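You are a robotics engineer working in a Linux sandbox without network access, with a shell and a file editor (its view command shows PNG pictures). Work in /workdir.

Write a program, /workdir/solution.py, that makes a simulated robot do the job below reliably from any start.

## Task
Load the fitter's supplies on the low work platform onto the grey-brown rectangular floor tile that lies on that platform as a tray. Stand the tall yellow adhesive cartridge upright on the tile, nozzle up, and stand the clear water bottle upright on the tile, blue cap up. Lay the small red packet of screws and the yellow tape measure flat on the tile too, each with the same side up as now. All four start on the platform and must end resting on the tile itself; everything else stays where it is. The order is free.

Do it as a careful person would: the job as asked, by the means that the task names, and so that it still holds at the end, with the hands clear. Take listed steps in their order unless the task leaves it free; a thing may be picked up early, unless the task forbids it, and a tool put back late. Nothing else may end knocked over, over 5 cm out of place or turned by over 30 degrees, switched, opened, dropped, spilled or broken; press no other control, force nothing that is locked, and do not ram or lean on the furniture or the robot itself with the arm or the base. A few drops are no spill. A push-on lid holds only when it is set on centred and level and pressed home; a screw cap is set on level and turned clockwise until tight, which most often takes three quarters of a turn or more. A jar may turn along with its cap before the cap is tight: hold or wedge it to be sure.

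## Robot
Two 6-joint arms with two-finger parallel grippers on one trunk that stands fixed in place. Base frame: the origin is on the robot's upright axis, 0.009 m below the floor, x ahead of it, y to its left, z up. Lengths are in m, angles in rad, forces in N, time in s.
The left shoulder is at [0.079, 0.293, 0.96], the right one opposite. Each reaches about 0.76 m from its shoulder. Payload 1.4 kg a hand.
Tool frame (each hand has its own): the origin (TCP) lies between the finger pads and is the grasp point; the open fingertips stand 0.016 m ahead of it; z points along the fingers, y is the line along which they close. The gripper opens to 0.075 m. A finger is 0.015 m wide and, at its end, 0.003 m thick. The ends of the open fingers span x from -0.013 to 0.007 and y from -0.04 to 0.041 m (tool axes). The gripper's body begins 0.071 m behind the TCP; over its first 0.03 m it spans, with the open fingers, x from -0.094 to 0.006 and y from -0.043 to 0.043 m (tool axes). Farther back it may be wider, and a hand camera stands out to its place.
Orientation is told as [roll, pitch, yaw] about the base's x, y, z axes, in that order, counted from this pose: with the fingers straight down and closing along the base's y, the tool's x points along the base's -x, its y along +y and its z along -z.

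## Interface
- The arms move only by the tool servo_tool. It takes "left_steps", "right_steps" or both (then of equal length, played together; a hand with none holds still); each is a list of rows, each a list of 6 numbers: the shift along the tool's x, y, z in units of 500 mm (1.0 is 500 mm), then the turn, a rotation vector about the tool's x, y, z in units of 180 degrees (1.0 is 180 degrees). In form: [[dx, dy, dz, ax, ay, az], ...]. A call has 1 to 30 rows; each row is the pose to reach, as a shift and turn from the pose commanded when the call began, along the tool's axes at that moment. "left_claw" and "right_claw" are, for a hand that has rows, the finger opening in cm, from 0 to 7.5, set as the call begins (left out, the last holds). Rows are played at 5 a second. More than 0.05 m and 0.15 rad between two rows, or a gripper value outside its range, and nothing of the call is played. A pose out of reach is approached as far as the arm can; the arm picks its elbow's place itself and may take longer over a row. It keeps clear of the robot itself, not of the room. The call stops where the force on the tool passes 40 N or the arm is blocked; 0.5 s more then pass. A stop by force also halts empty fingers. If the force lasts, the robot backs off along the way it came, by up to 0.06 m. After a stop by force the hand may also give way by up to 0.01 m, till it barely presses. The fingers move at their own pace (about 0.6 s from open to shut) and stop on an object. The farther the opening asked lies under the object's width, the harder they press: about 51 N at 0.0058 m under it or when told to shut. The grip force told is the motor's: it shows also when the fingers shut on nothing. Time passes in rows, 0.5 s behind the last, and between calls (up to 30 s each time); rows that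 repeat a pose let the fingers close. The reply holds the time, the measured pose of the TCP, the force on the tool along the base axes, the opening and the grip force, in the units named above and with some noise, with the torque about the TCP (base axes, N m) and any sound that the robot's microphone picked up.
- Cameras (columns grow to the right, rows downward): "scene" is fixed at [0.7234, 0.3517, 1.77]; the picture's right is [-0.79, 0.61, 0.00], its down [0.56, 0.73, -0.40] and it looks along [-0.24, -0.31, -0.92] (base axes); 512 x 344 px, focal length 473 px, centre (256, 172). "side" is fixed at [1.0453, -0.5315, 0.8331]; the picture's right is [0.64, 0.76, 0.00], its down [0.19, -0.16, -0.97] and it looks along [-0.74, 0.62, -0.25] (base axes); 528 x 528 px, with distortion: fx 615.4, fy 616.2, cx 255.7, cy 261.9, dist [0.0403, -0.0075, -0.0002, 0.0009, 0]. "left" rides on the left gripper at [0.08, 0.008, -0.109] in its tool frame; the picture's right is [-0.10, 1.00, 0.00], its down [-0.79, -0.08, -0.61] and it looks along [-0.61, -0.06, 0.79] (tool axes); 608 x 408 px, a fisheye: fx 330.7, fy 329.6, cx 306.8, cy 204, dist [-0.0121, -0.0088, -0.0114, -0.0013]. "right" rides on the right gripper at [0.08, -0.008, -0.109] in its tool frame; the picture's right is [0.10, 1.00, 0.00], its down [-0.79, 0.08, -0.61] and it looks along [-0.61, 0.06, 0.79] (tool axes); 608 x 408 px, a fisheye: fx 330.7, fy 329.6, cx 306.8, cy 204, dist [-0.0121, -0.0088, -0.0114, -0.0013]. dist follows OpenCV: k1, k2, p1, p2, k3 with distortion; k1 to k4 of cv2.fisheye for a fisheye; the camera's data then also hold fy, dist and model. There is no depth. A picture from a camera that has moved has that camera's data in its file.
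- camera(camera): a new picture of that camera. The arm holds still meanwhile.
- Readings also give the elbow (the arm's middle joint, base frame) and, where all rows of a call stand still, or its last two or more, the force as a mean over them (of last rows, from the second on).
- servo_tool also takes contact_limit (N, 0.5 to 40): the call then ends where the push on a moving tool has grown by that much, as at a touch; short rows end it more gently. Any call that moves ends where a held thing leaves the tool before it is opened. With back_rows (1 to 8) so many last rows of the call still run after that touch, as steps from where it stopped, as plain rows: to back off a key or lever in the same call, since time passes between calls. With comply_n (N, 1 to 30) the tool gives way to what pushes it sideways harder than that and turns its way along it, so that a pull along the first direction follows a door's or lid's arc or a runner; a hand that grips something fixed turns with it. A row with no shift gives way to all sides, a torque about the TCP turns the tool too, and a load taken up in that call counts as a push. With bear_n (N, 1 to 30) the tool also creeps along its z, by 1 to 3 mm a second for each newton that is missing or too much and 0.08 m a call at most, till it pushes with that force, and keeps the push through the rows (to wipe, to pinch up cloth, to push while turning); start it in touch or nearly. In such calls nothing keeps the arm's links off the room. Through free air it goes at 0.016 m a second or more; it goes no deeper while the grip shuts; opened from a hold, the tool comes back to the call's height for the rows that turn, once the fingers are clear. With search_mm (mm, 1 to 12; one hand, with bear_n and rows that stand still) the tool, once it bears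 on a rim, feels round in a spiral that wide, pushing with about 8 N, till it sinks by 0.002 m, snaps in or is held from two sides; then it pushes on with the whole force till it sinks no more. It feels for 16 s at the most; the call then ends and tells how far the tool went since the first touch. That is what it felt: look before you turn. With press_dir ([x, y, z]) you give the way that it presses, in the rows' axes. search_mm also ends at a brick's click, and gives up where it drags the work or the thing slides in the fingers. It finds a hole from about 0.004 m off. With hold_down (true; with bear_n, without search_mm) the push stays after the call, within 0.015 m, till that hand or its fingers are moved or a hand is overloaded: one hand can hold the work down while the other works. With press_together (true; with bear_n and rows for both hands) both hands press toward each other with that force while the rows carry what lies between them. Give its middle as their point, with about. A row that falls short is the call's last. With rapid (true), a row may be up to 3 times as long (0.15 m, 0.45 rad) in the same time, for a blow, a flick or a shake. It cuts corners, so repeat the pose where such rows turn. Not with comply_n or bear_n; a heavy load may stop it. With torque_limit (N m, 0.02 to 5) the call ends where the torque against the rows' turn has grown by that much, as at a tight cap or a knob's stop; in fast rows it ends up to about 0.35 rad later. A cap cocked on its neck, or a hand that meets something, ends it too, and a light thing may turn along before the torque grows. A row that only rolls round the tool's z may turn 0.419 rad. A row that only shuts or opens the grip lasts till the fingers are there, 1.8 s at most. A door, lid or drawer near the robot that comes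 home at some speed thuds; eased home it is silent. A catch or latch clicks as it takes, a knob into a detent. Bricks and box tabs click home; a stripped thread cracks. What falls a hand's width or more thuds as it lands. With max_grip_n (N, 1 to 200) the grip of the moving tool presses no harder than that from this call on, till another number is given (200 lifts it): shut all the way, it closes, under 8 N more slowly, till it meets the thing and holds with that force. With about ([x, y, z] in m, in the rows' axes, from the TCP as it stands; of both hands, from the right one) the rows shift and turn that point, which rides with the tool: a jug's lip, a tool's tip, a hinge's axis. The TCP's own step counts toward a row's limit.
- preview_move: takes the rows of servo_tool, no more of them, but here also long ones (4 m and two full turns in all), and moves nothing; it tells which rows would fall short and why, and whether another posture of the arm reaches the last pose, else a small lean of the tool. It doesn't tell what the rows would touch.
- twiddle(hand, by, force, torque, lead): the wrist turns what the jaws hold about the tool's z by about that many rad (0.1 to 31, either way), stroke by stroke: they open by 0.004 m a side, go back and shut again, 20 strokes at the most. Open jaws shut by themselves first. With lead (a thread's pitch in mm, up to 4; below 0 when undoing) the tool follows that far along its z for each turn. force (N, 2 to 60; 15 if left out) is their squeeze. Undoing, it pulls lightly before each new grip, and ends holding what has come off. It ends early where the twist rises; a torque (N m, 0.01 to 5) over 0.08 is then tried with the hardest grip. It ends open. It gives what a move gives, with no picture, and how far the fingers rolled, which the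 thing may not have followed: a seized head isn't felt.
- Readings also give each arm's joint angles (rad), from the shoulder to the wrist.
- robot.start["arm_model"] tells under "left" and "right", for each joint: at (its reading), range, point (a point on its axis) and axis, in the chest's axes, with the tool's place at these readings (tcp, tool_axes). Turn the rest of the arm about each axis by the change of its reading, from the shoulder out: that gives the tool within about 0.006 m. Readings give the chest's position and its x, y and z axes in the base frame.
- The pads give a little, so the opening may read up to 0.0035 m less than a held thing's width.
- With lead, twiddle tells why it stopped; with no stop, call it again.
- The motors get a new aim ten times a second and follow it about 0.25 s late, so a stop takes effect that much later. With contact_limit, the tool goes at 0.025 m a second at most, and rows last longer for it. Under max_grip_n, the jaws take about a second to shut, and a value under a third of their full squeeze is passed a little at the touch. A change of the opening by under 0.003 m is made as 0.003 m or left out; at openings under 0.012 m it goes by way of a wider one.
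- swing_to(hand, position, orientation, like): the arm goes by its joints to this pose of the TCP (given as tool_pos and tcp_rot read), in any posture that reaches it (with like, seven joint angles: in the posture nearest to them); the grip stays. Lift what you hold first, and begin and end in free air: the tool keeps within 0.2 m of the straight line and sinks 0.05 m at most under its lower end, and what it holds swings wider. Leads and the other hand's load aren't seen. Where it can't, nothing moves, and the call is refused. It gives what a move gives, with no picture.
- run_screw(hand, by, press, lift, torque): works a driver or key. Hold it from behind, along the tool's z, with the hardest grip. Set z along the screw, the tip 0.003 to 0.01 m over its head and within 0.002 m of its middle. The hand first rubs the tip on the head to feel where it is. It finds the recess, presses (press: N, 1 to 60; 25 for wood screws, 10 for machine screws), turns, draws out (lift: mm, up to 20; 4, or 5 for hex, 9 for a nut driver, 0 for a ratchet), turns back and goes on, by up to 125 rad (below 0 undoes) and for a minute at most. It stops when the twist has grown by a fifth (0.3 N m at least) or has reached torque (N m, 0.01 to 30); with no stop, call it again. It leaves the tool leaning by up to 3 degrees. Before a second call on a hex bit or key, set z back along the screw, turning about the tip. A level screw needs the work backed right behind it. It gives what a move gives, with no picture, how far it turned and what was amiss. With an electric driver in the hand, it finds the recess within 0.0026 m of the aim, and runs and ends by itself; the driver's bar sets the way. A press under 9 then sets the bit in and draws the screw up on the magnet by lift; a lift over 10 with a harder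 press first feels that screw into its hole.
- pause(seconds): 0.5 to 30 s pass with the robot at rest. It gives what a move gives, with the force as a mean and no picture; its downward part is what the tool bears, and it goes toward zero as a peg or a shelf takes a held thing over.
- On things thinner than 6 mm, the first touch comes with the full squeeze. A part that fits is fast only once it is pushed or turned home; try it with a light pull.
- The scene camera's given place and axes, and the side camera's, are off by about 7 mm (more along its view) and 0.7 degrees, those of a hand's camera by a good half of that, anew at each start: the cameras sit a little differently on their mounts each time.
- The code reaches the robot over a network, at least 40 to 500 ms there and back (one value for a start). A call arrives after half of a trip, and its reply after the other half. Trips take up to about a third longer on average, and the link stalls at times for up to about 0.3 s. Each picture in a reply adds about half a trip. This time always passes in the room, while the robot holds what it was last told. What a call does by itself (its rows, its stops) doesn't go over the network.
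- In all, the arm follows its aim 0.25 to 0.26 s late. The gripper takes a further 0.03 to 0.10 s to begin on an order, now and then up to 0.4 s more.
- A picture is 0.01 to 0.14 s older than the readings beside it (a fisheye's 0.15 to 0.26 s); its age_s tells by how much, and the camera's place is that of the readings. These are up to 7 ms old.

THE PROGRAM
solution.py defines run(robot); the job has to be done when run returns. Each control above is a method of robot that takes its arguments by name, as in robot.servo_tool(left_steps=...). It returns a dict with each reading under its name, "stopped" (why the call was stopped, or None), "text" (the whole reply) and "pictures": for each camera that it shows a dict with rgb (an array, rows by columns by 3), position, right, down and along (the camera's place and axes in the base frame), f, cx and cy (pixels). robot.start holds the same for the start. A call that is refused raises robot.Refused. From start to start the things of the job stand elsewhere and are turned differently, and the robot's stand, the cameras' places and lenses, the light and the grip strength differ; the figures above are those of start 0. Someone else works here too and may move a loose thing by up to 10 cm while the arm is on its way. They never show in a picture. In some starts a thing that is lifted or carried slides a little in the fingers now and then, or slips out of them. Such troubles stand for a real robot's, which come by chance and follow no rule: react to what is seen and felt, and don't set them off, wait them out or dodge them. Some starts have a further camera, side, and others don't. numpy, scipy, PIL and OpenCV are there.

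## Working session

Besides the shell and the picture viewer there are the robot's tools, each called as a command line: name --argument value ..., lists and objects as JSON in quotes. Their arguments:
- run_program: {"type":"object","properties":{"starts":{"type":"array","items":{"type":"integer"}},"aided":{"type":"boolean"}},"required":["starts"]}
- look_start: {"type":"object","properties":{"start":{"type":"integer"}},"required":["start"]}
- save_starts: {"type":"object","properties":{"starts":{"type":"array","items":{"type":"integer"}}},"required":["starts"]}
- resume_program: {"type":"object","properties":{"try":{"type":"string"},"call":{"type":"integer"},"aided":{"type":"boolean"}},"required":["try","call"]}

Start 0 reads:
t: 0.0
left_tool_pos: [0.3592, 0.1681, 0.818]
left_tcp_rot: [0.001, -0.014, -0.003]
left_force: [-0.5, -0.7, 0.6]
left_wrist_torque: [0.02, -0.01, -0.03]
left_grip_width: 0.075
left_grasp_force: 0.1
left_joint angles: [0.37, 0.511, 0.0, 1.847, 0.771, 1.578, 0.367]
left_elbow: [0.1991, 0.246, 1.1898]
right_tool_pos: [0.4086, -0.1289, 0.7926]
right_tcp_rot: [0.007, 0.003, 0.001]
right_force: [0.6, -0.2, -1.2]
right_wrist_torque: [0.01, 0.04, -0.02]
right_grip_width: 0.075
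right_grasp_force: 0.1
right_joint angles: [0.408, 0.773, 0.0, 1.517, 0.852, 1.562, 0.407]
right_elbow: [0.248, -0.219, 1.1489]
chest position: [-0.0, 0.0, 0.9601]
chest axes: [[1.0, 0.0, 0.0], [0.0, 1.0, 0.0], [0.0, 0.0, 1.0]]
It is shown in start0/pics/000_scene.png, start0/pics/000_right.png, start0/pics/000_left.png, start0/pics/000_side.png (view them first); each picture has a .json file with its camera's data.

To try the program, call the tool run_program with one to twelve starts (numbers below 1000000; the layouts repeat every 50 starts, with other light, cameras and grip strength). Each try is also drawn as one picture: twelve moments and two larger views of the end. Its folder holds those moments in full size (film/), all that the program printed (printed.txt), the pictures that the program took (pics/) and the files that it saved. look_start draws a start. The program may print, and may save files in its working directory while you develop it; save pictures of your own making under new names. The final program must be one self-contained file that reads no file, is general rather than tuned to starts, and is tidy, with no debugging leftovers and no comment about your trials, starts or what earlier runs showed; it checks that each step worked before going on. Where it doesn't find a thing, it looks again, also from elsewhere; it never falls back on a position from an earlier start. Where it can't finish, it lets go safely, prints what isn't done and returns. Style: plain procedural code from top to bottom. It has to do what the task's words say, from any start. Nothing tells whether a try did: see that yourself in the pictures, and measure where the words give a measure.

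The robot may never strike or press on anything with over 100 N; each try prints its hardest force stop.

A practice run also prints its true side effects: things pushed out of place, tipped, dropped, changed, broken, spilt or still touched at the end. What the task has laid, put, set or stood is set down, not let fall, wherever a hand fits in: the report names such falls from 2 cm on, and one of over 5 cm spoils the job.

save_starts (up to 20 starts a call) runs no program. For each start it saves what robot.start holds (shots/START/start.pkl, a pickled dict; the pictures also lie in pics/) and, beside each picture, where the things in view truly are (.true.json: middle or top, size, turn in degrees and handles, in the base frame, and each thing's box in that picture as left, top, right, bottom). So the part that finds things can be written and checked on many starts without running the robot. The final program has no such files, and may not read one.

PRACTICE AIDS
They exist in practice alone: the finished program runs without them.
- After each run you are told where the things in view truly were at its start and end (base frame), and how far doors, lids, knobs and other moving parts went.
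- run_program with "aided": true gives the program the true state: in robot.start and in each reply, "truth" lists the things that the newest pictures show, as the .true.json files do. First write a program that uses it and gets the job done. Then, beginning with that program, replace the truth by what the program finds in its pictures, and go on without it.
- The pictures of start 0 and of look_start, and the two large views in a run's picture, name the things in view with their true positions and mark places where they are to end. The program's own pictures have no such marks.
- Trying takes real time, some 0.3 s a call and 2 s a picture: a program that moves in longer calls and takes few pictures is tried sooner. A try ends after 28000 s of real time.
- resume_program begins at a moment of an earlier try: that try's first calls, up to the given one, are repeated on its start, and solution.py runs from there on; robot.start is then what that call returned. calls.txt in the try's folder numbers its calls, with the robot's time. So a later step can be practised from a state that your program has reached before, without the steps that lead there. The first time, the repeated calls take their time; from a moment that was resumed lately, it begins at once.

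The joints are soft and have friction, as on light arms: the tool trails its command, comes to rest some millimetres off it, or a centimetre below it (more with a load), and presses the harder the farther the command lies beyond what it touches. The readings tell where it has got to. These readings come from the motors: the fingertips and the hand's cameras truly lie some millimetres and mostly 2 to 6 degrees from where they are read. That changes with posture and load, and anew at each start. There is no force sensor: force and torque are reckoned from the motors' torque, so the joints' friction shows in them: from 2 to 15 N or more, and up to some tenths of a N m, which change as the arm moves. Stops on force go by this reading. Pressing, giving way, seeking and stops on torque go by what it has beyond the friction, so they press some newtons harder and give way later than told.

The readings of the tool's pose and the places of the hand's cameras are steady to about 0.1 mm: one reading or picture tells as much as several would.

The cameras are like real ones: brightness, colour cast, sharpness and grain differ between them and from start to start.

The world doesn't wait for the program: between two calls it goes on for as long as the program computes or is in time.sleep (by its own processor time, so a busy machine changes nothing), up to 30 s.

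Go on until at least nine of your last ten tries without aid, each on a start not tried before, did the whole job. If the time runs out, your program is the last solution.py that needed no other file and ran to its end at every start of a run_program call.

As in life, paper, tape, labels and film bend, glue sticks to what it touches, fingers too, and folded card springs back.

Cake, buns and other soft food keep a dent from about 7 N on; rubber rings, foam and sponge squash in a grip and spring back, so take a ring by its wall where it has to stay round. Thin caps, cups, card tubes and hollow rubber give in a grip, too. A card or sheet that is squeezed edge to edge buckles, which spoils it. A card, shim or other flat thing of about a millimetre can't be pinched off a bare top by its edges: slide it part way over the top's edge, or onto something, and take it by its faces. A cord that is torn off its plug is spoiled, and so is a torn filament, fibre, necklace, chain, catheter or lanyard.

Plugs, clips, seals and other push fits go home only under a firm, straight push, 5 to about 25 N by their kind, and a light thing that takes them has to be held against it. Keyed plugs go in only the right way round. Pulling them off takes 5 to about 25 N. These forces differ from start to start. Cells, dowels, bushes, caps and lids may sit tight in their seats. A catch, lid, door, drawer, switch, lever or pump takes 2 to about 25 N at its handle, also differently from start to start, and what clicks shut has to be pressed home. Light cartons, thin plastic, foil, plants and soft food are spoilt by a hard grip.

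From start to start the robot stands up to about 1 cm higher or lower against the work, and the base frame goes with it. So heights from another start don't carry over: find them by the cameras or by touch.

```bash
cd /workdir; ls -laR . | head -50; cat start0/pics/*.json; nproc; python3 -c "import cv2, scipy, numpy; print(cv2.__version__, scipy.__version__, numpy.__version__)"; pip list 2>/dev/null
```

```text
.:
total 16
drwxr-xr-x  4 agent agent 4096 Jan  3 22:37 .
drwxr-xr-x 22 root  root  4096 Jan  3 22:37 ..
drwxr-xr-x  2 agent agent 4096 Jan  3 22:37 pics
drwxr-xr-x  3 agent agent 4096 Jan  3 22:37 start0

./pics:
total 8
drwxr-xr-x 2 agent agent 4096 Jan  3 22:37 .
drwxr-xr-x 4 agent agent 4096 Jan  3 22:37 ..

./start0:
total 12
drwxr-xr-x 3 agent agent 4096 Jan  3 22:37 .
drwxr-xr-x 4 agent agent 4096 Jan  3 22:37 ..
drwxr-xr-x 2 agent agent 4096 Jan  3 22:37 pics

./start0/pics:
total 1464
drwxr-xr-x 2 agent agent   4096 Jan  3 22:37 .
drwxr-xr-x 3 agent agent   4096 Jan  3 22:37 ..
-rw-r--r-- 1 agent agent    277 Jan  1  1970 000_left.json
-rw-r--r-- 1 agent agent 403527 Jan  1  1970 000_left.png
-rw-r--r-- 1 agent agent    276 Jan  1  1970 000_right.json
-rw-r--r-- 1 agent agent 353541 Jan  1  1970 000_right.png
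-rw-r--r-- 1 agent agent    195 Jan  1  1970 000_scene.json
-rw-r--r-- 1 agent agent 313699 Jan  1  1970 000_scene.png
-rw-r--r-- 1 agent agent    277 Jan  1  1970 000_side.json
-rw-r--r-- 1 agent agent 396403 Jan  1  1970 000_side.png
{"position": [0.2788, 0.1756, 0.9265], "right": [0.101, 0.9949, 0.0018], "down": [0.7786, -0.0802, 0.6225], "along": [0.6195, -0.0614, -0.7826], "f": 330.7, "cx": 306.8, "cy": 204.0, "fy": 329.6, "dist": [-0.0121, -0.0088, -0.0114, -0.0013], "model": "fisheye", "age_s": 0.183}{"position": [0.3284, -0.1381, 0.9023], "right": [-0.0982, 0.9952, 0.006], "down": [0.7894, 0.0742, 0.6094], "along": [0.606, 0.0645, -0.7928], "f": 330.7, "cx": 306.8, "cy": 204.0, "fy": 329.6, "dist": [-0.0121, -0.0088, -0.0114, -0.0013], "model": "fisheye", "age_s": 0.197}{"position": [0.7234, 0.3517, 1.77], "right": [-0.7908, 0.6121, 0.0], "down": [0.5621, 0.7262, -0.3959], "along": [-0.2424, -0.3131, -0.9183], "f": 472.6, "cx": 256.0, "cy": 172.0, "age_s": 0.02}{"position": [1.0453, -0.5315, 0.8331], "right": [0.6445, 0.7646, 0.0], "down": [0.1909, -0.1609, -0.9683], "along": [-0.7403, 0.6241, -0.2497], "f": 615.4, "cx": 255.7, "cy": 261.9, "fy": 616.2, "dist": [0.0403, -0.0075, -0.0002, 0.0009, 0], "model": "radial", "age_s": 0.029}2
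4.12.0 1.16.1 2.3.5
```

View /workdir/start0/pics/000_scene.png

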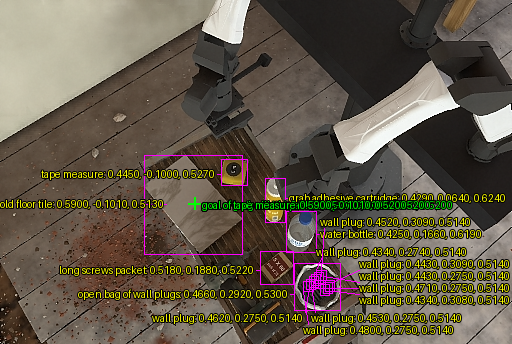

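View /workdir/start0/pics/000_right.png

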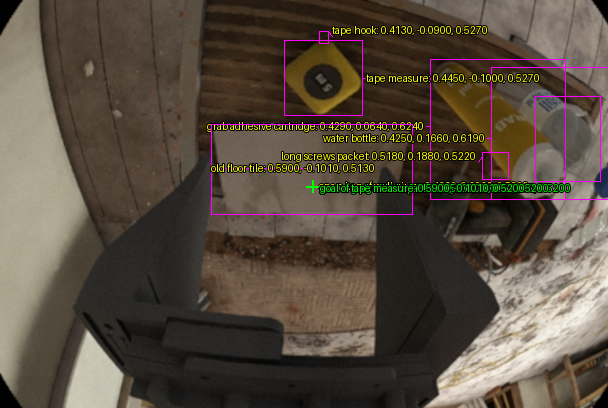

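View /workdir/start0/pics/000_left.png

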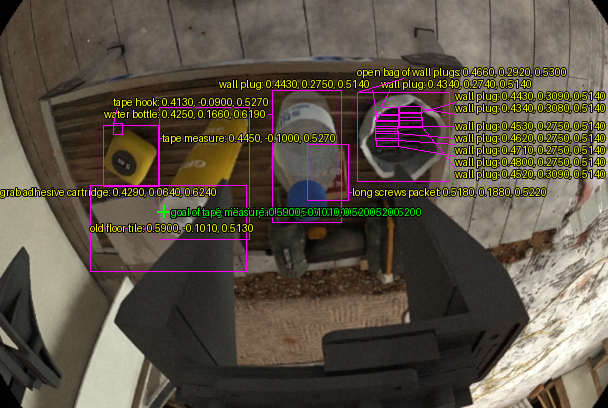

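View /workdir/start0/pics/000_side.png

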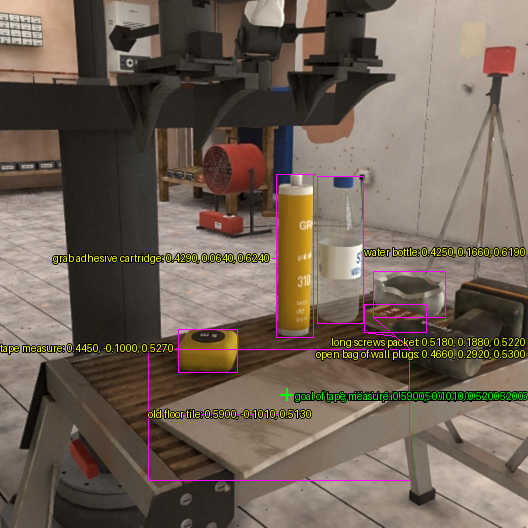

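save_starts --starts '[0,1,2,3,4,5,6,7,8,9,10,11,12,13,14,15,16,17,18,19]'

```text
shots/0: start.pkl, pics/000_scene.true.json, pics/000_right.true.json, pics/000_left.true.json, pics/000_side.true.json
shots/1: start.pkl, pics/000_scene.true.json, pics/000_right.true.json, pics/000_left.true.json, pics/000_side.true.json
shots/2: start.pkl, pics/000_scene.true.json, pics/000_right.true.json, pics/000_left.true.json, pics/000_side.true.json
shots/3: start.pkl, pics/000_scene.true.json, pics/000_right.true.json, pics/000_left.true.json, pics/000_side.true.json
shots/4: start.pkl, pics/000_scene.true.json, pics/000_right.true.json, pics/000_left.true.json, pics/000_side.true.json
shots/5: start.pkl, pics/000_scene.true.json, pics/000_right.true.json, pics/000_left.true.json, pics/000_side.true.json
shots/6: start.pkl, pics/000_scene.true.json, pics/000_right.true.json, pics/000_left.true.json, pics/000_side.true.json
shots/7: start.pkl, pics/000_scene.true.json, pics/000_right.true.json, pics/000_left.true.json, pics/000_side.true.json
shots/8: start.pkl, pics/000_scene.true.json, pics/000_right.true.json, pics/000_left.true.json, pics/000_side.true.json
shots/9: start.pkl, pics/000_scene.true.json, pics/000_right.true.json, pics/000_left.true.json, pics/000_side.true.json
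shots/10: start.pkl, pics/000_scene.true.json, pics/000_right.true.json, pics/000_left.true.json, pics/000_side.true.json
shots/11: start.pkl, pics/000_scene.true.json, pics/000_right.true.json, pics/000_left.true.json, pics/000_side.true.json
shots/12: start.pkl, pics/000_scene.true.json, pics/000_right.true.json, pics/000_left.true.json, pics/000_side.true.json
shots/13: start.pkl, pics/000_scene.true.json, pics/000_right.true.json, pics/000_left.true.json, pics/000_side.true.json
shots/14: start.pkl, pics/000_scene.true.json, pics/000_right.true.json, pics/000_left.true.json, pics/000_side.true.json
shots/15: start.pkl, pics/000_scene.true.json, pics/000_right.true.json, pics/000_left.true.json, pics/000_side.true.json
shots/16: start.pkl, pics/000_scene.true.json, pics/000_right.true.json, pics/000_left.true.json, pics/000_side.true.json
shots/17: start.pkl, pics/000_scene.true.json, pics/000_right.true.json, pics/000_left.true.json, pics/000_side.true.json
shots/18: start.pkl, pics/000_scene.true.json, pics/000_right.true.json, pics/000_left.true.json, pics/000_side.true.json
shots/19: start.pkl, pics/000_scene.true.json, pics/000_right.true.json, pics/000_left.true.json, pics/000_side.true.json
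```

```bash
cd /workdir; ls shots shots/0 shots/0/pics; cat shots/0/pics/*scene*.true.json
```

```text
shots:
0
1
10
11
12
13
14
15
16
17
18
19
2
3
4
5
6
7
8
9

shots/0:
pics
start.pkl

shots/0/pics:
000_left.json
000_left.png
000_left.true.json
000_right.json
000_right.png
000_right.true.json
000_scene.json
000_scene.png
000_scene.true.json
000_side.json
000_side.png
000_side.true.json
{"time_s": 0.0, "things": [{"name": "grab adhesive cartridge", "centre": [0.429, 0.064, 0.624], "size": [0.047, 0.047, 0.23], "yaw": -69.0, "tilt": 0, "foot_top_z": [0.509, 0.739], "box": [265, 178, 285, 222]}, {"name": "old floor tile", "centre": [0.59, -0.101, 0.513], "size": [0.26, 0.15, 0.008], "yaw": 93.0, "tilt": 0, "foot_top_z": [0.509, 0.517], "box": [144, 155, 242, 254]}, {"name": "water bottle", "centre": [0.425, 0.166, 0.619], "size": [0.062, 0.062, 0.22], "yaw": 119.0, "tilt": 0, "foot_top_z": [0.509, 0.729], "box": [286, 211, 316, 252]}, {"name": "long screws packet", "centre": [0.518, 0.188, 0.522], "size": [0.05, 0.075, 0.026], "yaw": 91.0, "tilt": 0, "foot_top_z": [0.509, 0.535], "box": [260, 251, 293, 284]}, {"name": "tape measure", "centre": [0.445, -0.1, 0.527], "size": [0.07, 0.068, 0.036], "yaw": -136.0, "tilt": 0, "foot_top_z": [0.509, 0.545], "box": [221, 159, 247, 185]}, {"name": "tape hook", "centre": [0.413, -0.09, 0.527], "handles": [[0.396, -0.103, 0.527]], "moves": "slides", "axis": [-0.72, -0.7, 0.0], "now": -0.0, "shut_open": [0.0, 0.055]}, {"name": "wall plug", "centre": [0.434, 0.274, 0.514], "size": [0.03, 0.006, 0.007], "yaw": -87.0, "tilt": 30, "foot_top_z": [0.51, 0.519], "box": [316, 270, 326, 280]}, {"name": "wall plug", "centre": [0.443, 0.275, 0.514], "size": [0.03, 0.006, 0.007], "yaw": -90.0, "tilt": 30, "foot_top_z": [0.51, 0.519], "box": [314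, 272, 323, 283]}, {"name": "open bag of wall plugs", "centre": [0.466, 0.292, 0.53], "size": [0.114, 0.114, 0.042], "yaw": -2.0, "tilt": 0, "foot_top_z": [0.509, 0.551], "box": [294, 263, 340, 310]}, {"name": "wall plug", "centre": [0.453, 0.275, 0.514], "size": [0.03, 0.006, 0.007], "yaw": -93.0, "tilt": 30, "foot_top_z": [0.51, 0.519], "box": [311, 274, 320, 285]}, {"name": "wall plug", "centre": [0.462, 0.275, 0.514], "size": [0.03, 0.006, 0.007], "yaw": -90.0, "tilt": 30, "foot_top_z": [0.51, 0.519], "box": [309, 276, 318, 287]}, {"name": "wall plug", "centre": [0.471, 0.275, 0.514], "size": [0.03, 0.006, 0.007], "yaw": -87.0, "tilt": 30, "foot_top_z": [0.51, 0.519], "box": [306, 279, 315, 289]}, {"name": "wall plug", "centre": [0.434, 0.308, 0.514], "size": [0.03, 0.006, 0.007], "yaw": -92.0, "tilt": 30, "foot_top_z": [0.51, 0.519], "box": [325, 280, 334, 291]}, {"name": "wall plug", "centre": [0.48, 0.275, 0.514], "size": [0.03, 0.006, 0.007], "yaw": -87.0, "tilt": 30, "foot_top_z": [0.51, 0.519], "box": [303, 281, 313, 291]}, {"name": "wall plug", "centre": [0.443, 0.309, 0.514], "size": [0.03, 0.006, 0.007], "yaw": -92.0, "tilt": 30, "foot_top_z": [0.51, 0.519], "box": [323, 282, 332, 293]}, {"name": "wall plug", "centre": [0.452, 0.309, 0.514], "size": [0.03, 0.006, 0.007], "yaw": -88.0, "tilt": 30, "foot_top_z": [0.51, 0.519], "box": [320, 284, 329, 295]}]}
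```

```bash
cd /workdir; cat > tl.py <<'E'
import json,glob,pickle,numpy as np
def truth(s):
    d={}
    for f in glob.glob(f'shots/{s}/pics/*.true.json'):
        for t in json.load(open(f))['things']:
            if t['name']!='wall plug': d[t['name']]=t
    return d
def start(s): return pickle.load(open(f'shots/{s}/start.pkl','rb'))
E
python3 -c "
from tl import *
for s in range(20):
    d=truth(s); st=start(s)
    print(s, list(st['pictures']), st['left_tool_pos'], st['right_tool_pos'])
    for k in sorted(d):
        t=d[k]
        if 'size' in t: print('   ',k,t['centre'],t['size'],t['yaw'],t['foot_top_z'])
st=start(0)
print({k:v for k,v in st.items() if k!='pictures'})
"

```

```text
0 ['scene', 'right', 'left', 'side'] [0.3592, 0.1681, 0.818] [0.4086, -0.1289, 0.7926]
    grab adhesive cartridge [0.429, 0.064, 0.624] [0.047, 0.047, 0.23] -69.0 [0.509, 0.739]
    long screws packet [0.518, 0.188, 0.522] [0.05, 0.075, 0.026] 91.0 [0.509, 0.535]
    old floor tile [0.59, -0.101, 0.513] [0.26, 0.15, 0.008] 93.0 [0.509, 0.517]
    open bag of wall plugs [0.466, 0.292, 0.53] [0.114, 0.114, 0.042] -2.0 [0.509, 0.551]
    tape measure [0.445, -0.1, 0.527] [0.07, 0.068, 0.036] -136.0 [0.509, 0.545]
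    water bottle [0.425, 0.166, 0.619] [0.062, 0.062, 0.22] 119.0 [0.509, 0.729]
1 ['scene', 'right', 'left', 'side'] [0.3837, 0.092, 0.8664] [0.366, -0.1504, 0.8121]
    grab adhesive cartridge [0.471, 0.002, 0.617] [0.047, 0.047, 0.23] -5.0 [0.502, 0.732]
    hop-up platform [0.539, 0.004, 0.441] [0.73, 0.338, 0.128] -101.0 [0.377, 0.505]
    long screws packet [0.562, 0.113, 0.515] [0.05, 0.075, 0.026] -94.0 [0.502, 0.528]
    old floor tile [0.58, -0.109, 0.506] [0.26, 0.15, 0.008] -94.0 [0.502, 0.51]
    open bag of wall plugs [0.515, 0.253, 0.523] [0.114, 0.114, 0.042] -6.0 [0.502, 0.544]
    tape measure [0.408, -0.144, 0.52] [0.07, 0.068, 0.036] -107.0 [0.502, 0.538]
    water bottle [0.46, 0.099, 0.612] [0.062, 0.062, 0.22] -166.0 [0.502, 0.722]
2 ['scene', 'right', 'left', 'side'] [0.3581, 0.1704, 0.8184] [0.362, -0.1583, 0.7626]
    grab adhesive cartridge [0.354, 0.031, 0.605] [0.047, 0.047, 0.23] -112.0 [0.49, 0.72]
    long screws packet [0.455, 0.143, 0.503] [0.05, 0.075, 0.026] 0.0 [0.49, 0.516]
    old floor tile [0.519, -0.079, 0.494] [0.26, 0.15, 0.008] -78.0 [0.49, 0.498]
    open bag of wall plugs [0.42, 0.293, 0.511] [0.114, 0.114, 0.042] 5.0 [0.49, 0.532]
    tape measure [0.375, -0.16, 0.508] [0.07, 0.068, 0.036] -21.0 [0.49, 0.526]
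    water bottle [0.367, 0.124, 0.6] [0.062, 0.062, 0.22] 110.0 [0.49, 0.71]
3 ['scene', 'right', 'left', 'side'] [0.4214, 0.1591, 0.7742] [0.4013, -0.1866, 0.8299]
    grab adhesive cartridge [0.392, 0.008, 0.614] [0.047, 0.047, 0.23] -17.0 [0.499, 0.729]
    long screws packet [0.504, 0.166, 0.512] [0.05, 0.075, 0.026] -94.0 [0.499, 0.525]
    old floor tile [0.558, -0.09, 0.503] [0.26, 0.15, 0.008] -101.0 [0.499, 0.507]
    open bag of wall plugs [0.453, 0.312, 0.52] [0.114, 0.114, 0.042] -1.0 [0.499, 0.541]
    tape measure [0.376, -0.114, 0.517] [0.07, 0.068, 0.036] 9.0 [0.499, 0.535]
    water bottle [0.393, 0.148, 0.609] [0.062, 0.062, 0.22] 16.0 [0.499, 0.719]
4 ['scene', 'right', 'left', 'side'] [0.4481, 0.2223, 0.8114] [0.3645, -0.151, 0.8539]
    battery pack [0.549, 0.299, 0.532] [0.072, 0.105, 0.055] 97.0 [0.494, 0.569]
    grab adhesive cartridge [0.389, -0.004, 0.609] [0.047, 0.047, 0.23] -31.0 [0.494, 0.724]
    impact driver [0.568, 0.187, 0.525] [0.066, 0.11, 0.17] 97.0 [0.487, 0.563]
    long screws packet [0.44, 0.159, 0.507] [0.05, 0.075, 0.026] 93.0 [0.494, 0.52]
    old floor tile [0.523, -0.057, 0.498] [0.26, 0.15, 0.008] -83.0 [0.494, 0.502]
    open bag of wall plugs [0.388, 0.286, 0.515] [0.114, 0.114, 0.042] 5.0 [0.494, 0.536]
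    tape measure [0.399, -0.16, 0.512] [0.07, 0.068, 0.036] 117.0 [0.494, 0.53]
    water bottle [0.35, 0.11, 0.604] [0.062, 0.062, 0.22] 38.0 [0.494, 0.714]
5 ['scene', 'right', 'left', 'side'] [0.3773, 0.1212, 0.7932] [0.4585, -0.287, 0.7581]
    grab adhesive cartridge [0.449, 0.007, 0.613] [0.047, 0.047, 0.23] -72.0 [0.498, 0.728]
    long screws packet [0.515, 0.12, 0.511] [0.05, 0.075, 0.026] -8.0 [0.498, 0.524]
    old floor tile [0.577, -0.096, 0.502] [0.26, 0.15, 0.008] -92.0 [0.498, 0.506]
    open bag of wall plugs [0.496, 0.263, 0.519] [0.114, 0.114, 0.042] -4.0 [0.498, 0.54]
    tape measure [0.425, -0.187, 0.516] [0.07, 0.068, 0.036] -151.0 [0.498, 0.534]
    water bottle [0.42, 0.147, 0.608] [0.062, 0.062, 0.22] 59.0 [0.498, 0.718]
6 ['scene', 'right', 'left', 'side'] [0.3326, 0.0164, 0.8243] [0.3943, -0.3302, 0.7722]
    grab adhesive cartridge [0.339, -0.114, 0.608] [0.047, 0.047, 0.23] 146.0 [0.493, 0.723]
    hop-up platform [0.457, -0.066, 0.432] [0.73, 0.338, 0.128] -102.0 [0.368, 0.496]
    long screws packet [0.488, 0.062, 0.506] [0.05, 0.075, 0.026] 83.0 [0.493, 0.519]
    old floor tile [0.495, -0.181, 0.497] [0.26, 0.15, 0.008] -96.0 [0.493, 0.501]
    open bag of wall plugs [0.44, 0.183, 0.514] [0.114, 0.114, 0.042] -8.0 [0.493, 0.535]
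    tape measure [0.311, -0.214, 0.511] [0.07, 0.068, 0.036] 18.0 [0.493, 0.529]
    water bottle [0.387, 0.03, 0.603] [0.062, 0.062, 0.22] -81.0 [0.493, 0.713]
7 ['scene', 'right', 'left', 'side'] [0.3806, 0.1958, 0.8213] [0.373, -0.1282, 0.8518]
    grab adhesive cartridge [0.365, 0.041, 0.621] [0.047, 0.047, 0.23] -69.0 [0.506, 0.736]
    long screws packet [0.493, 0.15, 0.519] [0.05, 0.075, 0.026] -105.0 [0.506, 0.532]
    old floor tile [0.542, -0.099, 0.51] [0.26, 0.15, 0.008] -93.0 [0.506, 0.514]
    open bag of wall plugs [0.471, 0.262, 0.527] [0.114, 0.114, 0.042] -5.0 [0.506, 0.548]
    tape measure [0.365, -0.059, 0.524] [0.07, 0.068, 0.036] -51.0 [0.506, 0.542]
    water bottle [0.392, 0.142, 0.616] [0.062, 0.062, 0.22] -44.0 [0.506, 0.726]
8 ['scene', 'right', 'left', 'side'] [0.3825, 0.0861, 0.8357] [0.4059, -0.1812, 0.8329]
    grab adhesive cartridge [0.351, -0.041, 0.615] [0.047, 0.047, 0.23] 68.0 [0.5, 0.73]
    hop-up platform [0.499, 0.002, 0.439] [0.73, 0.338, 0.128] -100.0 [0.375, 0.503]
    long screws packet [0.499, 0.11, 0.513] [0.05, 0.075, 0.026] -158.0 [0.5, 0.526]
    old floor tile [0.551, -0.116, 0.504] [0.26, 0.15, 0.008] -100.0 [0.5, 0.508]
    open bag of wall plugs [0.471, 0.251, 0.521] [0.114, 0.114, 0.042] -5.0 [0.5, 0.542]
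    tape measure [0.384, -0.202, 0.518] [0.07, 0.068, 0.036] -82.0 [0.5, 0.536]
    water bottle [0.397, 0.105, 0.61] [0.062, 0.062, 0.22] -60.0 [0.5, 0.72]
9 ['scene', 'right', 'left', 'side'] [0.3829, 0.0981, 0.8476] [0.449, -0.2507, 0.7997]
    grab adhesive cartridge [0.424, 0.02, 0.61] [0.047, 0.047, 0.23] -42.0 [0.495, 0.725]
    long screws packet [0.496, 0.119, 0.508] [0.05, 0.075, 0.026] 90.0 [0.495, 0.521]
    old floor tile [0.56, -0.09, 0.499] [0.26, 0.15, 0.008] -85.0 [0.495, 0.503]
    open bag of wall plugs [0.437, 0.257, 0.516] [0.114, 0.114, 0.042] 3.0 [0.495, 0.537]
    tape measure [0.359, -0.175, 0.513] [0.07, 0.068, 0.036] 91.0 [0.495, 0.531]
    water bottle [0.385, 0.096, 0.605] [0.062, 0.062, 0.22] -88.0 [0.495, 0.715]
10 ['scene', 'right', 'left', 'side'] [0.3821, 0.1015, 0.8471] [0.4406, -0.21, 0.8478]
    grab adhesive cartridge [0.425, 0.006, 0.616] [0.047, 0.047, 0.23] -18.0 [0.501, 0.731]
    long screws packet [0.552, 0.111, 0.514] [0.05, 0.075, 0.026] -94.0 [0.501, 0.527]
    old floor tile [0.572, -0.111, 0.505] [0.26, 0.15, 0.008] -94.0 [0.501, 0.509]
    open bag of wall plugs [0.504, 0.251, 0.522] [0.114, 0.114, 0.042] -6.0 [0.501, 0.543]
    tape measure [0.439, -0.133, 0.519] [0.07, 0.068, 0.036] 94.0 [0.501, 0.537]
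    water bottle [0.458, 0.131, 0.611] [0.062, 0.062, 0.22] -20.0 [0.501, 0.721]
11 ['scene', 'right', 'left', 'side'] [0.4021, 0.1449, 0.7569] [0.3545, -0.1744, 0.8501]
    grab adhesive cartridge [0.381, -0.073, 0.606] [0.047, 0.047, 0.23] 180.0 [0.491, 0.721]
    long screws packet [0.479, 0.143, 0.504] [0.05, 0.075, 0.026] 47.0 [0.491, 0.517]
    old floor tile [0.539, -0.091, 0.495] [0.26, 0.15, 0.008] -90.0 [0.491, 0.499]
    open bag of wall plugs [0.444, 0.265, 0.512] [0.114, 0.114, 0.042] -2.0 [0.491, 0.533]
    tape measure [0.388, -0.185, 0.509] [0.07, 0.068, 0.036] -113.0 [0.491, 0.527]
    water bottle [0.406, 0.035, 0.601] [0.062, 0.062, 0.22] 20.0 [0.491, 0.711]
12 ['scene', 'right', 'left', 'side'] [0.3662, 0.1496, 0.8098] [0.418, -0.1005, 0.7668]
    grab adhesive cartridge [0.442, 0.114, 0.609] [0.047, 0.047, 0.23] 50.0 [0.494, 0.724]
    hop-up platform [0.539, 0.084, 0.433] [0.73, 0.338, 0.128] -90.0 [0.369, 0.497]
    long screws packet [0.533, 0.203, 0.507] [0.05, 0.075, 0.026] -155.0 [0.494, 0.52]
    old floor tile [0.626, -0.045, 0.498] [0.26, 0.15, 0.008] 90.0 [0.494, 0.502]
    open bag of wall plugs [0.468, 0.323, 0.515] [0.114, 0.114, 0.042] 5.0 [0.494, 0.536]
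    tape measure [0.445, -0.132, 0.512] [0.07, 0.068, 0.036] -22.0 [0.494, 0.53]
    water bottle [0.446, 0.203, 0.604] [0.062, 0.062, 0.22] -158.0 [0.494, 0.714]
13 ['scene', 'right', 'left', 'side'] [0.4383, 0.183, 0.7867] [0.4078, -0.2156, 0.8208]
    grab adhesive cartridge [0.483, 0.034, 0.607] [0.047, 0.047, 0.23] -165.0 [0.492, 0.722]
    long screws packet [0.571, 0.142, 0.505] [0.05, 0.075, 0.026] -159.0 [0.492, 0.518]
    old floor tile [0.605, -0.093, 0.496] [0.26, 0.15, 0.008] -92.0 [0.492, 0.5]
    open bag of wall plugs [0.525, 0.266, 0.513] [0.114, 0.114, 0.042] -4.0 [0.492, 0.534]
    tape measure [0.419, -0.065, 0.51] [0.07, 0.068, 0.036] -163.0 [0.492, 0.528]
    water bottle [0.455, 0.135, 0.602] [0.062, 0.062, 0.22] -46.0 [0.492, 0.712]
14 ['scene', 'right', 'left', 'side'] [0.3862, 0.0887, 0.794] [0.3377, -0.2073, 0.8416]
    grab adhesive cartridge [0.41, 0.001, 0.619] [0.047, 0.047, 0.23] -108.0 [0.504, 0.734]
    long screws packet [0.515, 0.129, 0.517] [0.05, 0.075, 0.026] 170.0 [0.504, 0.53]
    old floor tile [0.587, -0.123, 0.508] [0.26, 0.15, 0.008] -93.0 [0.504, 0.512]
    open bag of wall plugs [0.45, 0.251, 0.525] [0.114, 0.114, 0.042] 3.0 [0.504, 0.546]
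    tape measure [0.409, -0.198, 0.522] [0.07, 0.068, 0.036] -63.0 [0.504, 0.54]
    water bottle [0.414, 0.104, 0.614] [0.062, 0.062, 0.22] 13.0 [0.504, 0.724]
15 ['scene', 'right', 'left', 'side'] [0.3779, 0.095, 0.8089] [0.4065, -0.2336, 0.8013]
    grab adhesive cartridge [0.364, -0.018, 0.613] [0.047, 0.047, 0.23] -36.0 [0.498, 0.728]
    long screws packet [0.463, 0.059, 0.511] [0.05, 0.075, 0.026] 164.0 [0.498, 0.524]
    old floor tile [0.519, -0.196, 0.502] [0.26, 0.15, 0.008] 109.0 [0.498, 0.506]
    open bag of wall plugs [0.44, 0.197, 0.519] [0.114, 0.114, 0.042] -4.0 [0.498, 0.54]
    tape measure [0.339, -0.132, 0.516] [0.07, 0.068, 0.036] -112.0 [0.498, 0.534]
    water bottle [0.353, 0.064, 0.608] [0.062, 0.062, 0.22] 76.0 [0.498, 0.718]
16 ['scene', 'right', 'left', 'side'] [0.4229, 0.2549, 0.8438] [0.3722, -0.1302, 0.778]
    grab adhesive cartridge [0.464, 0.008, 0.609] [0.047, 0.047, 0.23] 9.0 [0.494, 0.724]
    long screws packet [0.527, 0.2, 0.507] [0.05, 0.075, 0.026] -46.0 [0.494, 0.52]
    old floor tile [0.603, 0.004, 0.498] [0.26, 0.15, 0.008] -84.0 [0.494, 0.502]
    open bag of wall plugs [0.472, 0.348, 0.515] [0.114, 0.114, 0.042] 4.0 [0.494, 0.536]
    tape measure [0.426, -0.141, 0.512] [0.07, 0.068, 0.036] -105.0 [0.494, 0.53]
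    water bottle [0.417, 0.124, 0.604] [0.062, 0.062, 0.22] -125.0 [0.494, 0.714]
17 ['scene', 'right', 'left', 'side'] [0.3707, 0.1409, 0.8011] [0.4177, -0.2674, 0.835]
    grab adhesive cartridge [0.474, 0.008, 0.622] [0.047, 0.047, 0.23] 85.0 [0.507, 0.737]
    long screws packet [0.554, 0.103, 0.52] [0.05, 0.075, 0.026] 62.0 [0.507, 0.533]
    old floor tile [0.599, -0.149, 0.511] [0.26, 0.15, 0.008] 93.0 [0.507, 0.515]
    open bag of wall plugs [0.529, 0.23, 0.528] [0.114, 0.114, 0.042] -7.0 [0.507, 0.549]
    tape measure [0.4, -0.171, 0.525] [0.07, 0.068, 0.036] -152.0 [0.507, 0.543]
    water bottle [0.444, 0.099, 0.617] [0.062, 0.062, 0.22] -146.0 [0.507, 0.727]
18 ['scene', 'right', 'left', 'side'] [0.402, 0.1339, 0.759] [0.3802, -0.1836, 0.8433]
    grab adhesive cartridge [0.351, -0.032, 0.615] [0.047, 0.047, 0.23] 93.0 [0.5, 0.73]
    long screws packet [0.496, 0.118, 0.513] [0.05, 0.075, 0.026] -94.0 [0.5, 0.526]
    old floor tile [0.514, -0.104, 0.504] [0.26, 0.15, 0.008] -94.0 [0.5, 0.508]
    open bag of wall plugs [0.448, 0.258, 0.521] [0.114, 0.114, 0.042] -6.0 [0.5, 0.542]
    tape measure [0.359, -0.126, 0.518] [0.07, 0.068, 0.036] 19.0 [0.5, 0.536]
    water bottle [0.401, 0.15, 0.61] [0.062, 0.062, 0.22] -111.0 [0.5, 0.72]
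19 ['scene', 'right', 'left', 'side'] [0.4142, 0.2094, 0.7485] [0.3832, -0.1751, 0.8334]
    grab adhesive cartridge [0.459, 0.022, 0.607] [0.047, 0.047, 0.23] 17.0 [0.492, 0.722]
    long screws packet [0.575, 0.161, 0.505] [0.05, 0.075, 0.026] 176.0 [0.492, 0.518]
    old floor tile [0.593, -0.083, 0.496] [0.26, 0.15, 0.008] -91.0 [0.492, 0.5]
    open bag of wall plugs [0.507, 0.275, 0.513] [0.114, 0.114, 0.042] -3.0 [0.492, 0.534]
    tape measure [0.43, -0.131, 0.51] [0.07, 0.068, 0.036] -139.0 [0.492, 0.528]
    water bottle [0.453, 0.109, 0.602] [0.062, 0.062, 0.22] -60.0 [0.492, 0.712]
{'stopped': None, 'text': 't: 0.0\nleft_tool_pos: [0.3592, 0.1681, 0.818]\nleft_tcp_rot: [0.001, -0.014, -0.003]\nleft_force: [-0.5, -0.7, 0.6]\nleft_wrist_torque: [0.02, -0.01, -0.03]\nleft_grip_width: 0.075\nleft_grasp_force: 0.1\nleft_joint angles: [0.37, 0.511, 0.0, 1.847, 0.771, 1.578, 0.367]\nleft_elbow: [0.1991, 0.246, 1.1898]\nright_tool_pos: [0.4086, -0.1289, 0.7926]\nright_tcp_rot: [0.007, 0.003, 0.001]\nright_force: [0.6, -0.2, -1.2]\nright_wrist_torque: [0.01, 0.04, -0.02]\nright_grip_width: 0.075\nright_grasp_force: 0.1\nright_joint angles: [0.408, 0.773, 0.0, 1.517, 0.852, 1.562, 0.407]\nright_elbow: [0.248, -0.219, 1.1489]\nchest position: [-0.0, 0.0, 0.9601]\nchest axes: [[1.0, 0.0, 0.0], [0.0, 1.0, 0.0], [0.0, 0.0, 1.0]]', 't': 0.0, 'left_tool_pos': [0.3592, 0.1681, 0.818], 'left_tcp_rot': [0.001, -0.014, -0.003], 'left_force': [-0.5, -0.7, 0.6], 'left_wrist_torque': [0.02, -0.01, -0.03], 'left_grip_width': 0.075, 'left_grasp_force': 0.1, 'left_joint angles': [0.37, 0.511, 0.0, 1.847, 0.771, 1.578, 0.367], 'left_elbow': [0.1991, 0.246, 1.1898], 'right_tool_pos': [0.4086, -0.1289, 0.7926], 'right_tcp_rot': [0.007, 0.003, 0.001], 'right_force': [0.6, -0.2, -1.2], 'right_wrist_torque':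 [0.01, 0.04, -0.02], 'right_grip_width': 0.075, 'right_grasp_force': 0.1, 'right_joint angles': [0.408, 0.773, 0.0, 1.517, 0.852, 1.562, 0.407], 'right_elbow': [0.248, -0.219, 1.1489], 'chest position': [-0.0, 0.0, 0.9601], 'chest axes': [[1.0, 0.0, 0.0], [0.0, 1.0, 0.0], [0.0, 0.0, 1.0]], 'arm_model': {'left': {'at': [0.37018, 0.51191, 0.0, 1.84621, 0.77161, 1.57743, 0.36687], 'range': [[-2.58309, 3.01942], [-1.53589, 2.05949], [0.0, 0.0], [0.03491, 3.05433], [-1.53589, 1.53589], [0.03491, 3.10669], [-2.05949, 2.05949]], 'point': [[0.06, 0.3, -0.0409], [0.0786, 0.2927, 0.0], [0.0786, 0.2927, 0.0], [0.1992, 0.246, 0.2302], [0.4, 0.168, 0.0989], [0.4377, 0.1535, 0.0254], [0.4013, 0.1678, -0.0104]], 'axis': [[0.0, 0.0, -1.0], [0.3617, 0.9323, 0.0], [0.0, 0.0, 0.0], [0.3617, 0.9323, 0.0], [0.3617, 0.9323, 0.0], [0.9322, -0.3617, 0.0118], [-0.0134, -0.002, 0.9999]], 'slides': [False, False, False, False, False, False, False], 'tcp': [0.3591, 0.1682, -0.142], 'tool_axes': [[-0.9999, 0.0031, -0.0134], [0.0031, 1.0, 0.002], [0.0134, 0.002, -0.9999]]}, 'right': {'at': [0.40788, 0.77318, 0.0, 1.51687, 0.8519, 1.56277, 0.40684], 'range': [[-2.58309, 3.01942], [-1.53589, 2.05949], [0.0, 0.0], [0.03491, 3.05433], [-1.53589, 1.53589], [0.03491, 3.10669], [-2.05949, 2.05949]], 'point': [[0.06, -0.3, -0.0409], [0.0783, -0.292, 0.0], [0.0783, -0.292, 0.0], [0.2476, -0.2189, 0.1889], [0.4531, -0.1301, 0.0726], [0.4893, -0.1145, -0.0014], [0.4529, -0.1299, -0.0367]], 'axis': [[0.0, 0.0, 1.0], [-0.3967, 0.9179, 0.0], [0.0, 0.0, 0.0], [-0.3967, 0.9179, 0.0], [-0.3967, 0.9179, 0.0], [-0.9179, -0.3967, 0.0004], [-0.0036, 0.0072, -1.0]], 'slides': [False, False, False, False, False, False, False], 'tcp': [0.4085, -0.129, -0.1675], 'tool_axes': [[-1.0, -0.0011, 0.0036], [-0.0011, 1.0, 0.0072],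 [-0.0036, 0.0072, -1.0]]}}}
```

```bash
cd /workdir; mkdir -p v; python3 -c "
from tl import *
import cv2
for cam in ['scene','side','left','right']:
    ims=[]
    for s in range(12):
        p=start(s)['pictures'][cam]
        print(s,cam,p['rgb'].shape,{k:(np.round(v,3).tolist() if not isinstance(v,str) else v) for k,v in p.items() if k!='rgb'})
        ims.append(cv2.resize(p['rgb'],(512,344 if cam!='side' else 512)))
    cv2.imwrite(f'v/{cam}.png',np.vstack([np.hstack(ims[i:i+3]) for i in range(0,12,3)])[:,:,::-1])
" | cut -c1-330 | awk 'NR<=27'
```

```text
0 scene (344, 512, 3) {'position': [0.723, 0.352, 1.77], 'right': [-0.791, 0.612, 0.0], 'down': [0.562, 0.726, -0.396], 'along': [-0.242, -0.313, -0.918], 'f': 472.6, 'cx': 256.0, 'cy': 172.0, 'age_s': 0.02}
1 scene (344, 512, 3) {'position': [0.63, 0.056, 1.456], 'right': [-0.563, 0.827, 0.0], 'down': [0.784, 0.534, -0.318], 'along': [-0.262, -0.179, -0.948], 'f': 429.6, 'cx': 256.0, 'cy': 172.0, 'age_s': 0.095}
2 scene (344, 512, 3) {'position': [0.131, -0.004, 1.814], 'right': [0.048, -0.999, 0.0], 'down': [-0.972, -0.046, -0.229], 'along': [0.228, 0.011, -0.974], 'f': 472.6, 'cx': 256.0, 'cy': 172.0, 'age_s': 0.036}
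3 scene (344, 512, 3) {'position': [0.695, -0.133, 1.452], 'right': [0.457, 0.89, 0.0], 'down': [0.835, -0.429, -0.345], 'along': [-0.306, 0.157, -0.939], 'f': 359.9, 'cx': 256.0, 'cy': 172.0, 'age_s': 0.113}
4 scene (344, 512, 3) {'position': [0.154, -0.02, 1.456], 'right': [0.174, -0.985, 0.0], 'down': [-0.935, -0.165, -0.315], 'along': [0.31, 0.055, -0.949], 'f': 472.6, 'cx': 256.0, 'cy': 172.0, 'age_s': 0.108}
5 scene (344, 512, 3) {'position': [0.492, -0.088, 1.468], 'right': [0.385, 0.923, 0.0], 'down': [0.917, -0.383, -0.115], 'along': [-0.106, 0.044, -0.993], 'f': 409.8, 'cx': 256.0, 'cy': 172.0, 'age_s': 0.084}
6 scene (344, 512, 3) {'position': [0.616, -0.214, 1.425], 'right': [0.562, 0.827, 0.0], 'down': [0.797, -0.541, -0.27], 'along': [-0.223, 0.151, -0.963], 'f': 472.6, 'cx': 256.0, 'cy': 172.0, 'age_s': 0.096}
7 scene (344, 512, 3) {'position': [0.205, 0.066, 1.492], 'right': [-0.195, -0.981, 0.0], 'down': [-0.942, 0.187, -0.279], 'along': [0.274, -0.054, -0.96], 'f': 472.6, 'cx': 256.0, 'cy': 172.0, 'age_s': 0.085}
8 scene (344, 512, 3) {'position': [0.114, 0.081, 1.464], 'right': [-0.392, -0.92, 0.0], 'down': [-0.841, 0.358, -0.405], 'along': [0.372, -0.158, -0.914], 'f': 472.6, 'cx': 256.0, 'cy': 172.0, 'age_s': 0.122}
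9 scene (344, 512, 3) {'position': [0.395, -0.143, 1.488], 'right': [0.99, 0.138, 0.0], 'down': [0.137, -0.981, -0.137], 'along': [-0.019, 0.135, -0.991], 'f': 472.6, 'cx': 256.0, 'cy': 172.0, 'age_s': 0.024}
10 scene (344, 512, 3) {'position': [0.21, -0.115, 1.462], 'right': [0.341, -0.94, 0.0], 'down': [-0.908, -0.33, -0.259], 'along': [0.244, 0.088, -0.966], 'f': 456.5, 'cx': 256.0, 'cy': 172.0, 'age_s': 0.042}
11 scene (344, 512, 3) {'position': [0.256, 0.005, 1.474], 'right': [-0.258, -0.966, 0.0], 'down': [-0.95, 0.254, -0.18], 'along': [0.174, -0.046, -0.984], 'f': 472.6, 'cx': 256.0, 'cy': 172.0, 'age_s': 0.08}
0 side (528, 528, 3) {'position': [1.045, -0.532, 0.833], 'right': [0.644, 0.765, 0.0], 'down': [0.191, -0.161, -0.968], 'along': [-0.74, 0.624, -0.25], 'f': 615.4, 'cx': 255.7, 'cy': 261.9, 'fy': 616.2, 'dist': [0.04, -0.008, -0.0, 0.001, 0.0], 'model': 'radial', 'age_s': 0.029}
1 side (528, 528, 3) {'position': [0.888, -0.661, 0.862], 'right': [0.784, 0.621, 0.0], 'down': [0.187, -0.236, -0.954], 'along': [-0.592, 0.747, -0.301], 'f': 622.0, 'cx': 255.7, 'cy': 261.9, 'fy': 622.8, 'dist': [0.04, -0.008, -0.0, 0.001, 0.0], 'model': 'radial', 'age_s': 0.108}
2 side (528, 528, 3) {'position': [0.889, 0.544, 0.872], 'right': [-0.76, 0.65, 0.0], 'down': [0.18, 0.21, -0.961], 'along': [-0.625, -0.73, -0.276], 'f': 609.9, 'cx': 255.7, 'cy': 261.9, 'fy': 610.7, 'dist': [0.04, -0.008, -0.0, 0.001, 0.0], 'model': 'radial', 'age_s': 0.036}
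3 side (528, 528, 3) {'position': [1.13, -0.227, 1.003], 'right': [0.304, 0.952, 0.0], 'down': [0.463, -0.148, -0.874], 'along': [-0.832, 0.266, -0.486], 'f': 615.1, 'cx': 255.7, 'cy': 261.9, 'fy': 615.9, 'dist': [0.04, -0.008, -0.0, 0.001, 0.0], 'model': 'radial', 'age_s': 0.127}
4 side (528, 528, 3) {'position': [1.005, -0.406, 0.924], 'right': [0.536, 0.844, 0.0], 'down': [0.343, -0.218, -0.914], 'along': [-0.772, 0.49, -0.406], 'f': 617.2, 'cx': 255.7, 'cy': 261.9, 'fy': 618.0, 'dist': [0.04, -0.008, -0.0, 0.001, 0.0], 'model': 'radial', 'age_s': 0.105}
5 side (528, 528, 3) {'position': [0.978, -0.54, 0.934], 'right': [0.655, 0.756, 0.0], 'down': [0.31, -0.269, -0.912], 'along': [-0.689, 0.597, -0.41], 'f': 615.3, 'cx': 255.7, 'cy': 261.9, 'fy': 616.2, 'dist': [0.04, -0.008, -0.0, 0.001, 0.0], 'model': 'radial', 'age_s': 0.063}
6 side (528, 528, 3) {'position': [1.095, -0.082, 0.918], 'right': [-0.062, 0.998, 0.0], 'down': [0.354, 0.022, -0.935], 'along': [-0.933, -0.058, -0.355], 'f': 695.5, 'cx': 255.7, 'cy': 261.9, 'fy': 696.4, 'dist': [0.04, -0.008, -0.0, 0.001, 0.0], 'model': 'radial', 'age_s': 0.089}
7 side (528, 528, 3) {'position': [1.138, -0.159, 0.923], 'right': [0.182, 0.983, 0.0], 'down': [0.358, -0.066, -0.931], 'along': [-0.916, 0.17, -0.364], 'f': 666.3, 'cx': 255.7, 'cy': 261.9, 'fy': 667.1, 'dist': [0.04, -0.008, -0.0, 0.001, 0.0], 'model': 'radial', 'age_s': 0.048}
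8 side (528, 528, 3) {'position': [0.105, -0.748, 1.021], 'right': [0.894, -0.449, 0.0], 'down': [-0.197, -0.391, -0.899], 'along': [0.404, 0.803, -0.438], 'f': 696.7, 'cx': 255.7, 'cy': 261.9, 'fy': 697.7, 'dist': [0.04, -0.008, -0.0, 0.001, 0.0], 'model': 'radial', 'age_s': 0.088}
9 side (528, 528, 3) {'position': [0.888, 0.955, 0.891], 'right': [-0.906, 0.424, 0.0], 'down': [0.085, 0.182, -0.98], 'along': [-0.415, -0.887, -0.201], 'f': 719.7, 'cx': 255.7, 'cy': 261.9, 'fy': 720.6, 'dist': [0.04, -0.008, -0.0, 0.001, 0.0], 'model': 'radial', 'age_s': 0.034}
10 side (528, 528, 3) {'position': [1.166, -0.105, 0.958], 'right': [0.077, 0.997, 0.0], 'down': [0.405, -0.031, -0.914], 'along': [-0.911, 0.07, -0.406], 'f': 691.3, 'cx': 255.7, 'cy': 261.9, 'fy': 692.2, 'dist': [0.04, -0.008, -0.0, 0.001, 0.0], 'model': 'radial', 'age_s': 0.039}
11 side (528, 528, 3) {'position': [1.022, 0.392, 0.907], 'right': [-0.573, 0.82, 0.0], 'down': [0.265, 0.185, -0.946], 'along': [-0.776, -0.542, -0.323], 'f': 615.5, 'cx': 255.7, 'cy': 261.9, 'fy': 616.3, 'dist': [0.04, -0.008, -0.0, 0.001, 0.0], 'model': 'radial', 'age_s': 0.097}
0 left (408, 608, 3) {'position': [0.279, 0.176, 0.926], 'right': [0.101, 0.995, 0.002], 'down': [0.779, -0.08, 0.622], 'along': [0.62, -0.061, -0.783], 'f': 330.7, 'cx': 306.8, 'cy': 204.0, 'fy': 329.6, 'dist': [-0.012, -0.009, -0.011, -0.001], 'model': 'fisheye', 'age_s': 0.183}
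1 left (408, 608, 3) {'position': [0.304, 0.099, 0.976], 'right': [0.102, 0.995, 0.003], 'down': [0.783, -0.082, 0.616], 'along': [0.613, -0.061, -0.788], 'f': 330.7, 'cx': 306.8, 'cy': 204.0, 'fy': 329.6, 'dist': [-0.012, -0.009, -0.011, -0.001], 'model': 'fisheye', 'age_s': 0.213}
2 left (408, 608, 3) {'position': [0.278, 0.178, 0.928], 'right': [0.097, 0.995, 0.004], 'down': [0.782, -0.079, 0.618], 'along': [0.615, -0.057, -0.786], 'f': 330.7, 'cx': 306.8, 'cy': 204.0, 'fy': 329.6, 'dist': [-0.012, -0.009, -0.011, -0.001], 'model': 'fisheye', 'age_s': 0.177}
```

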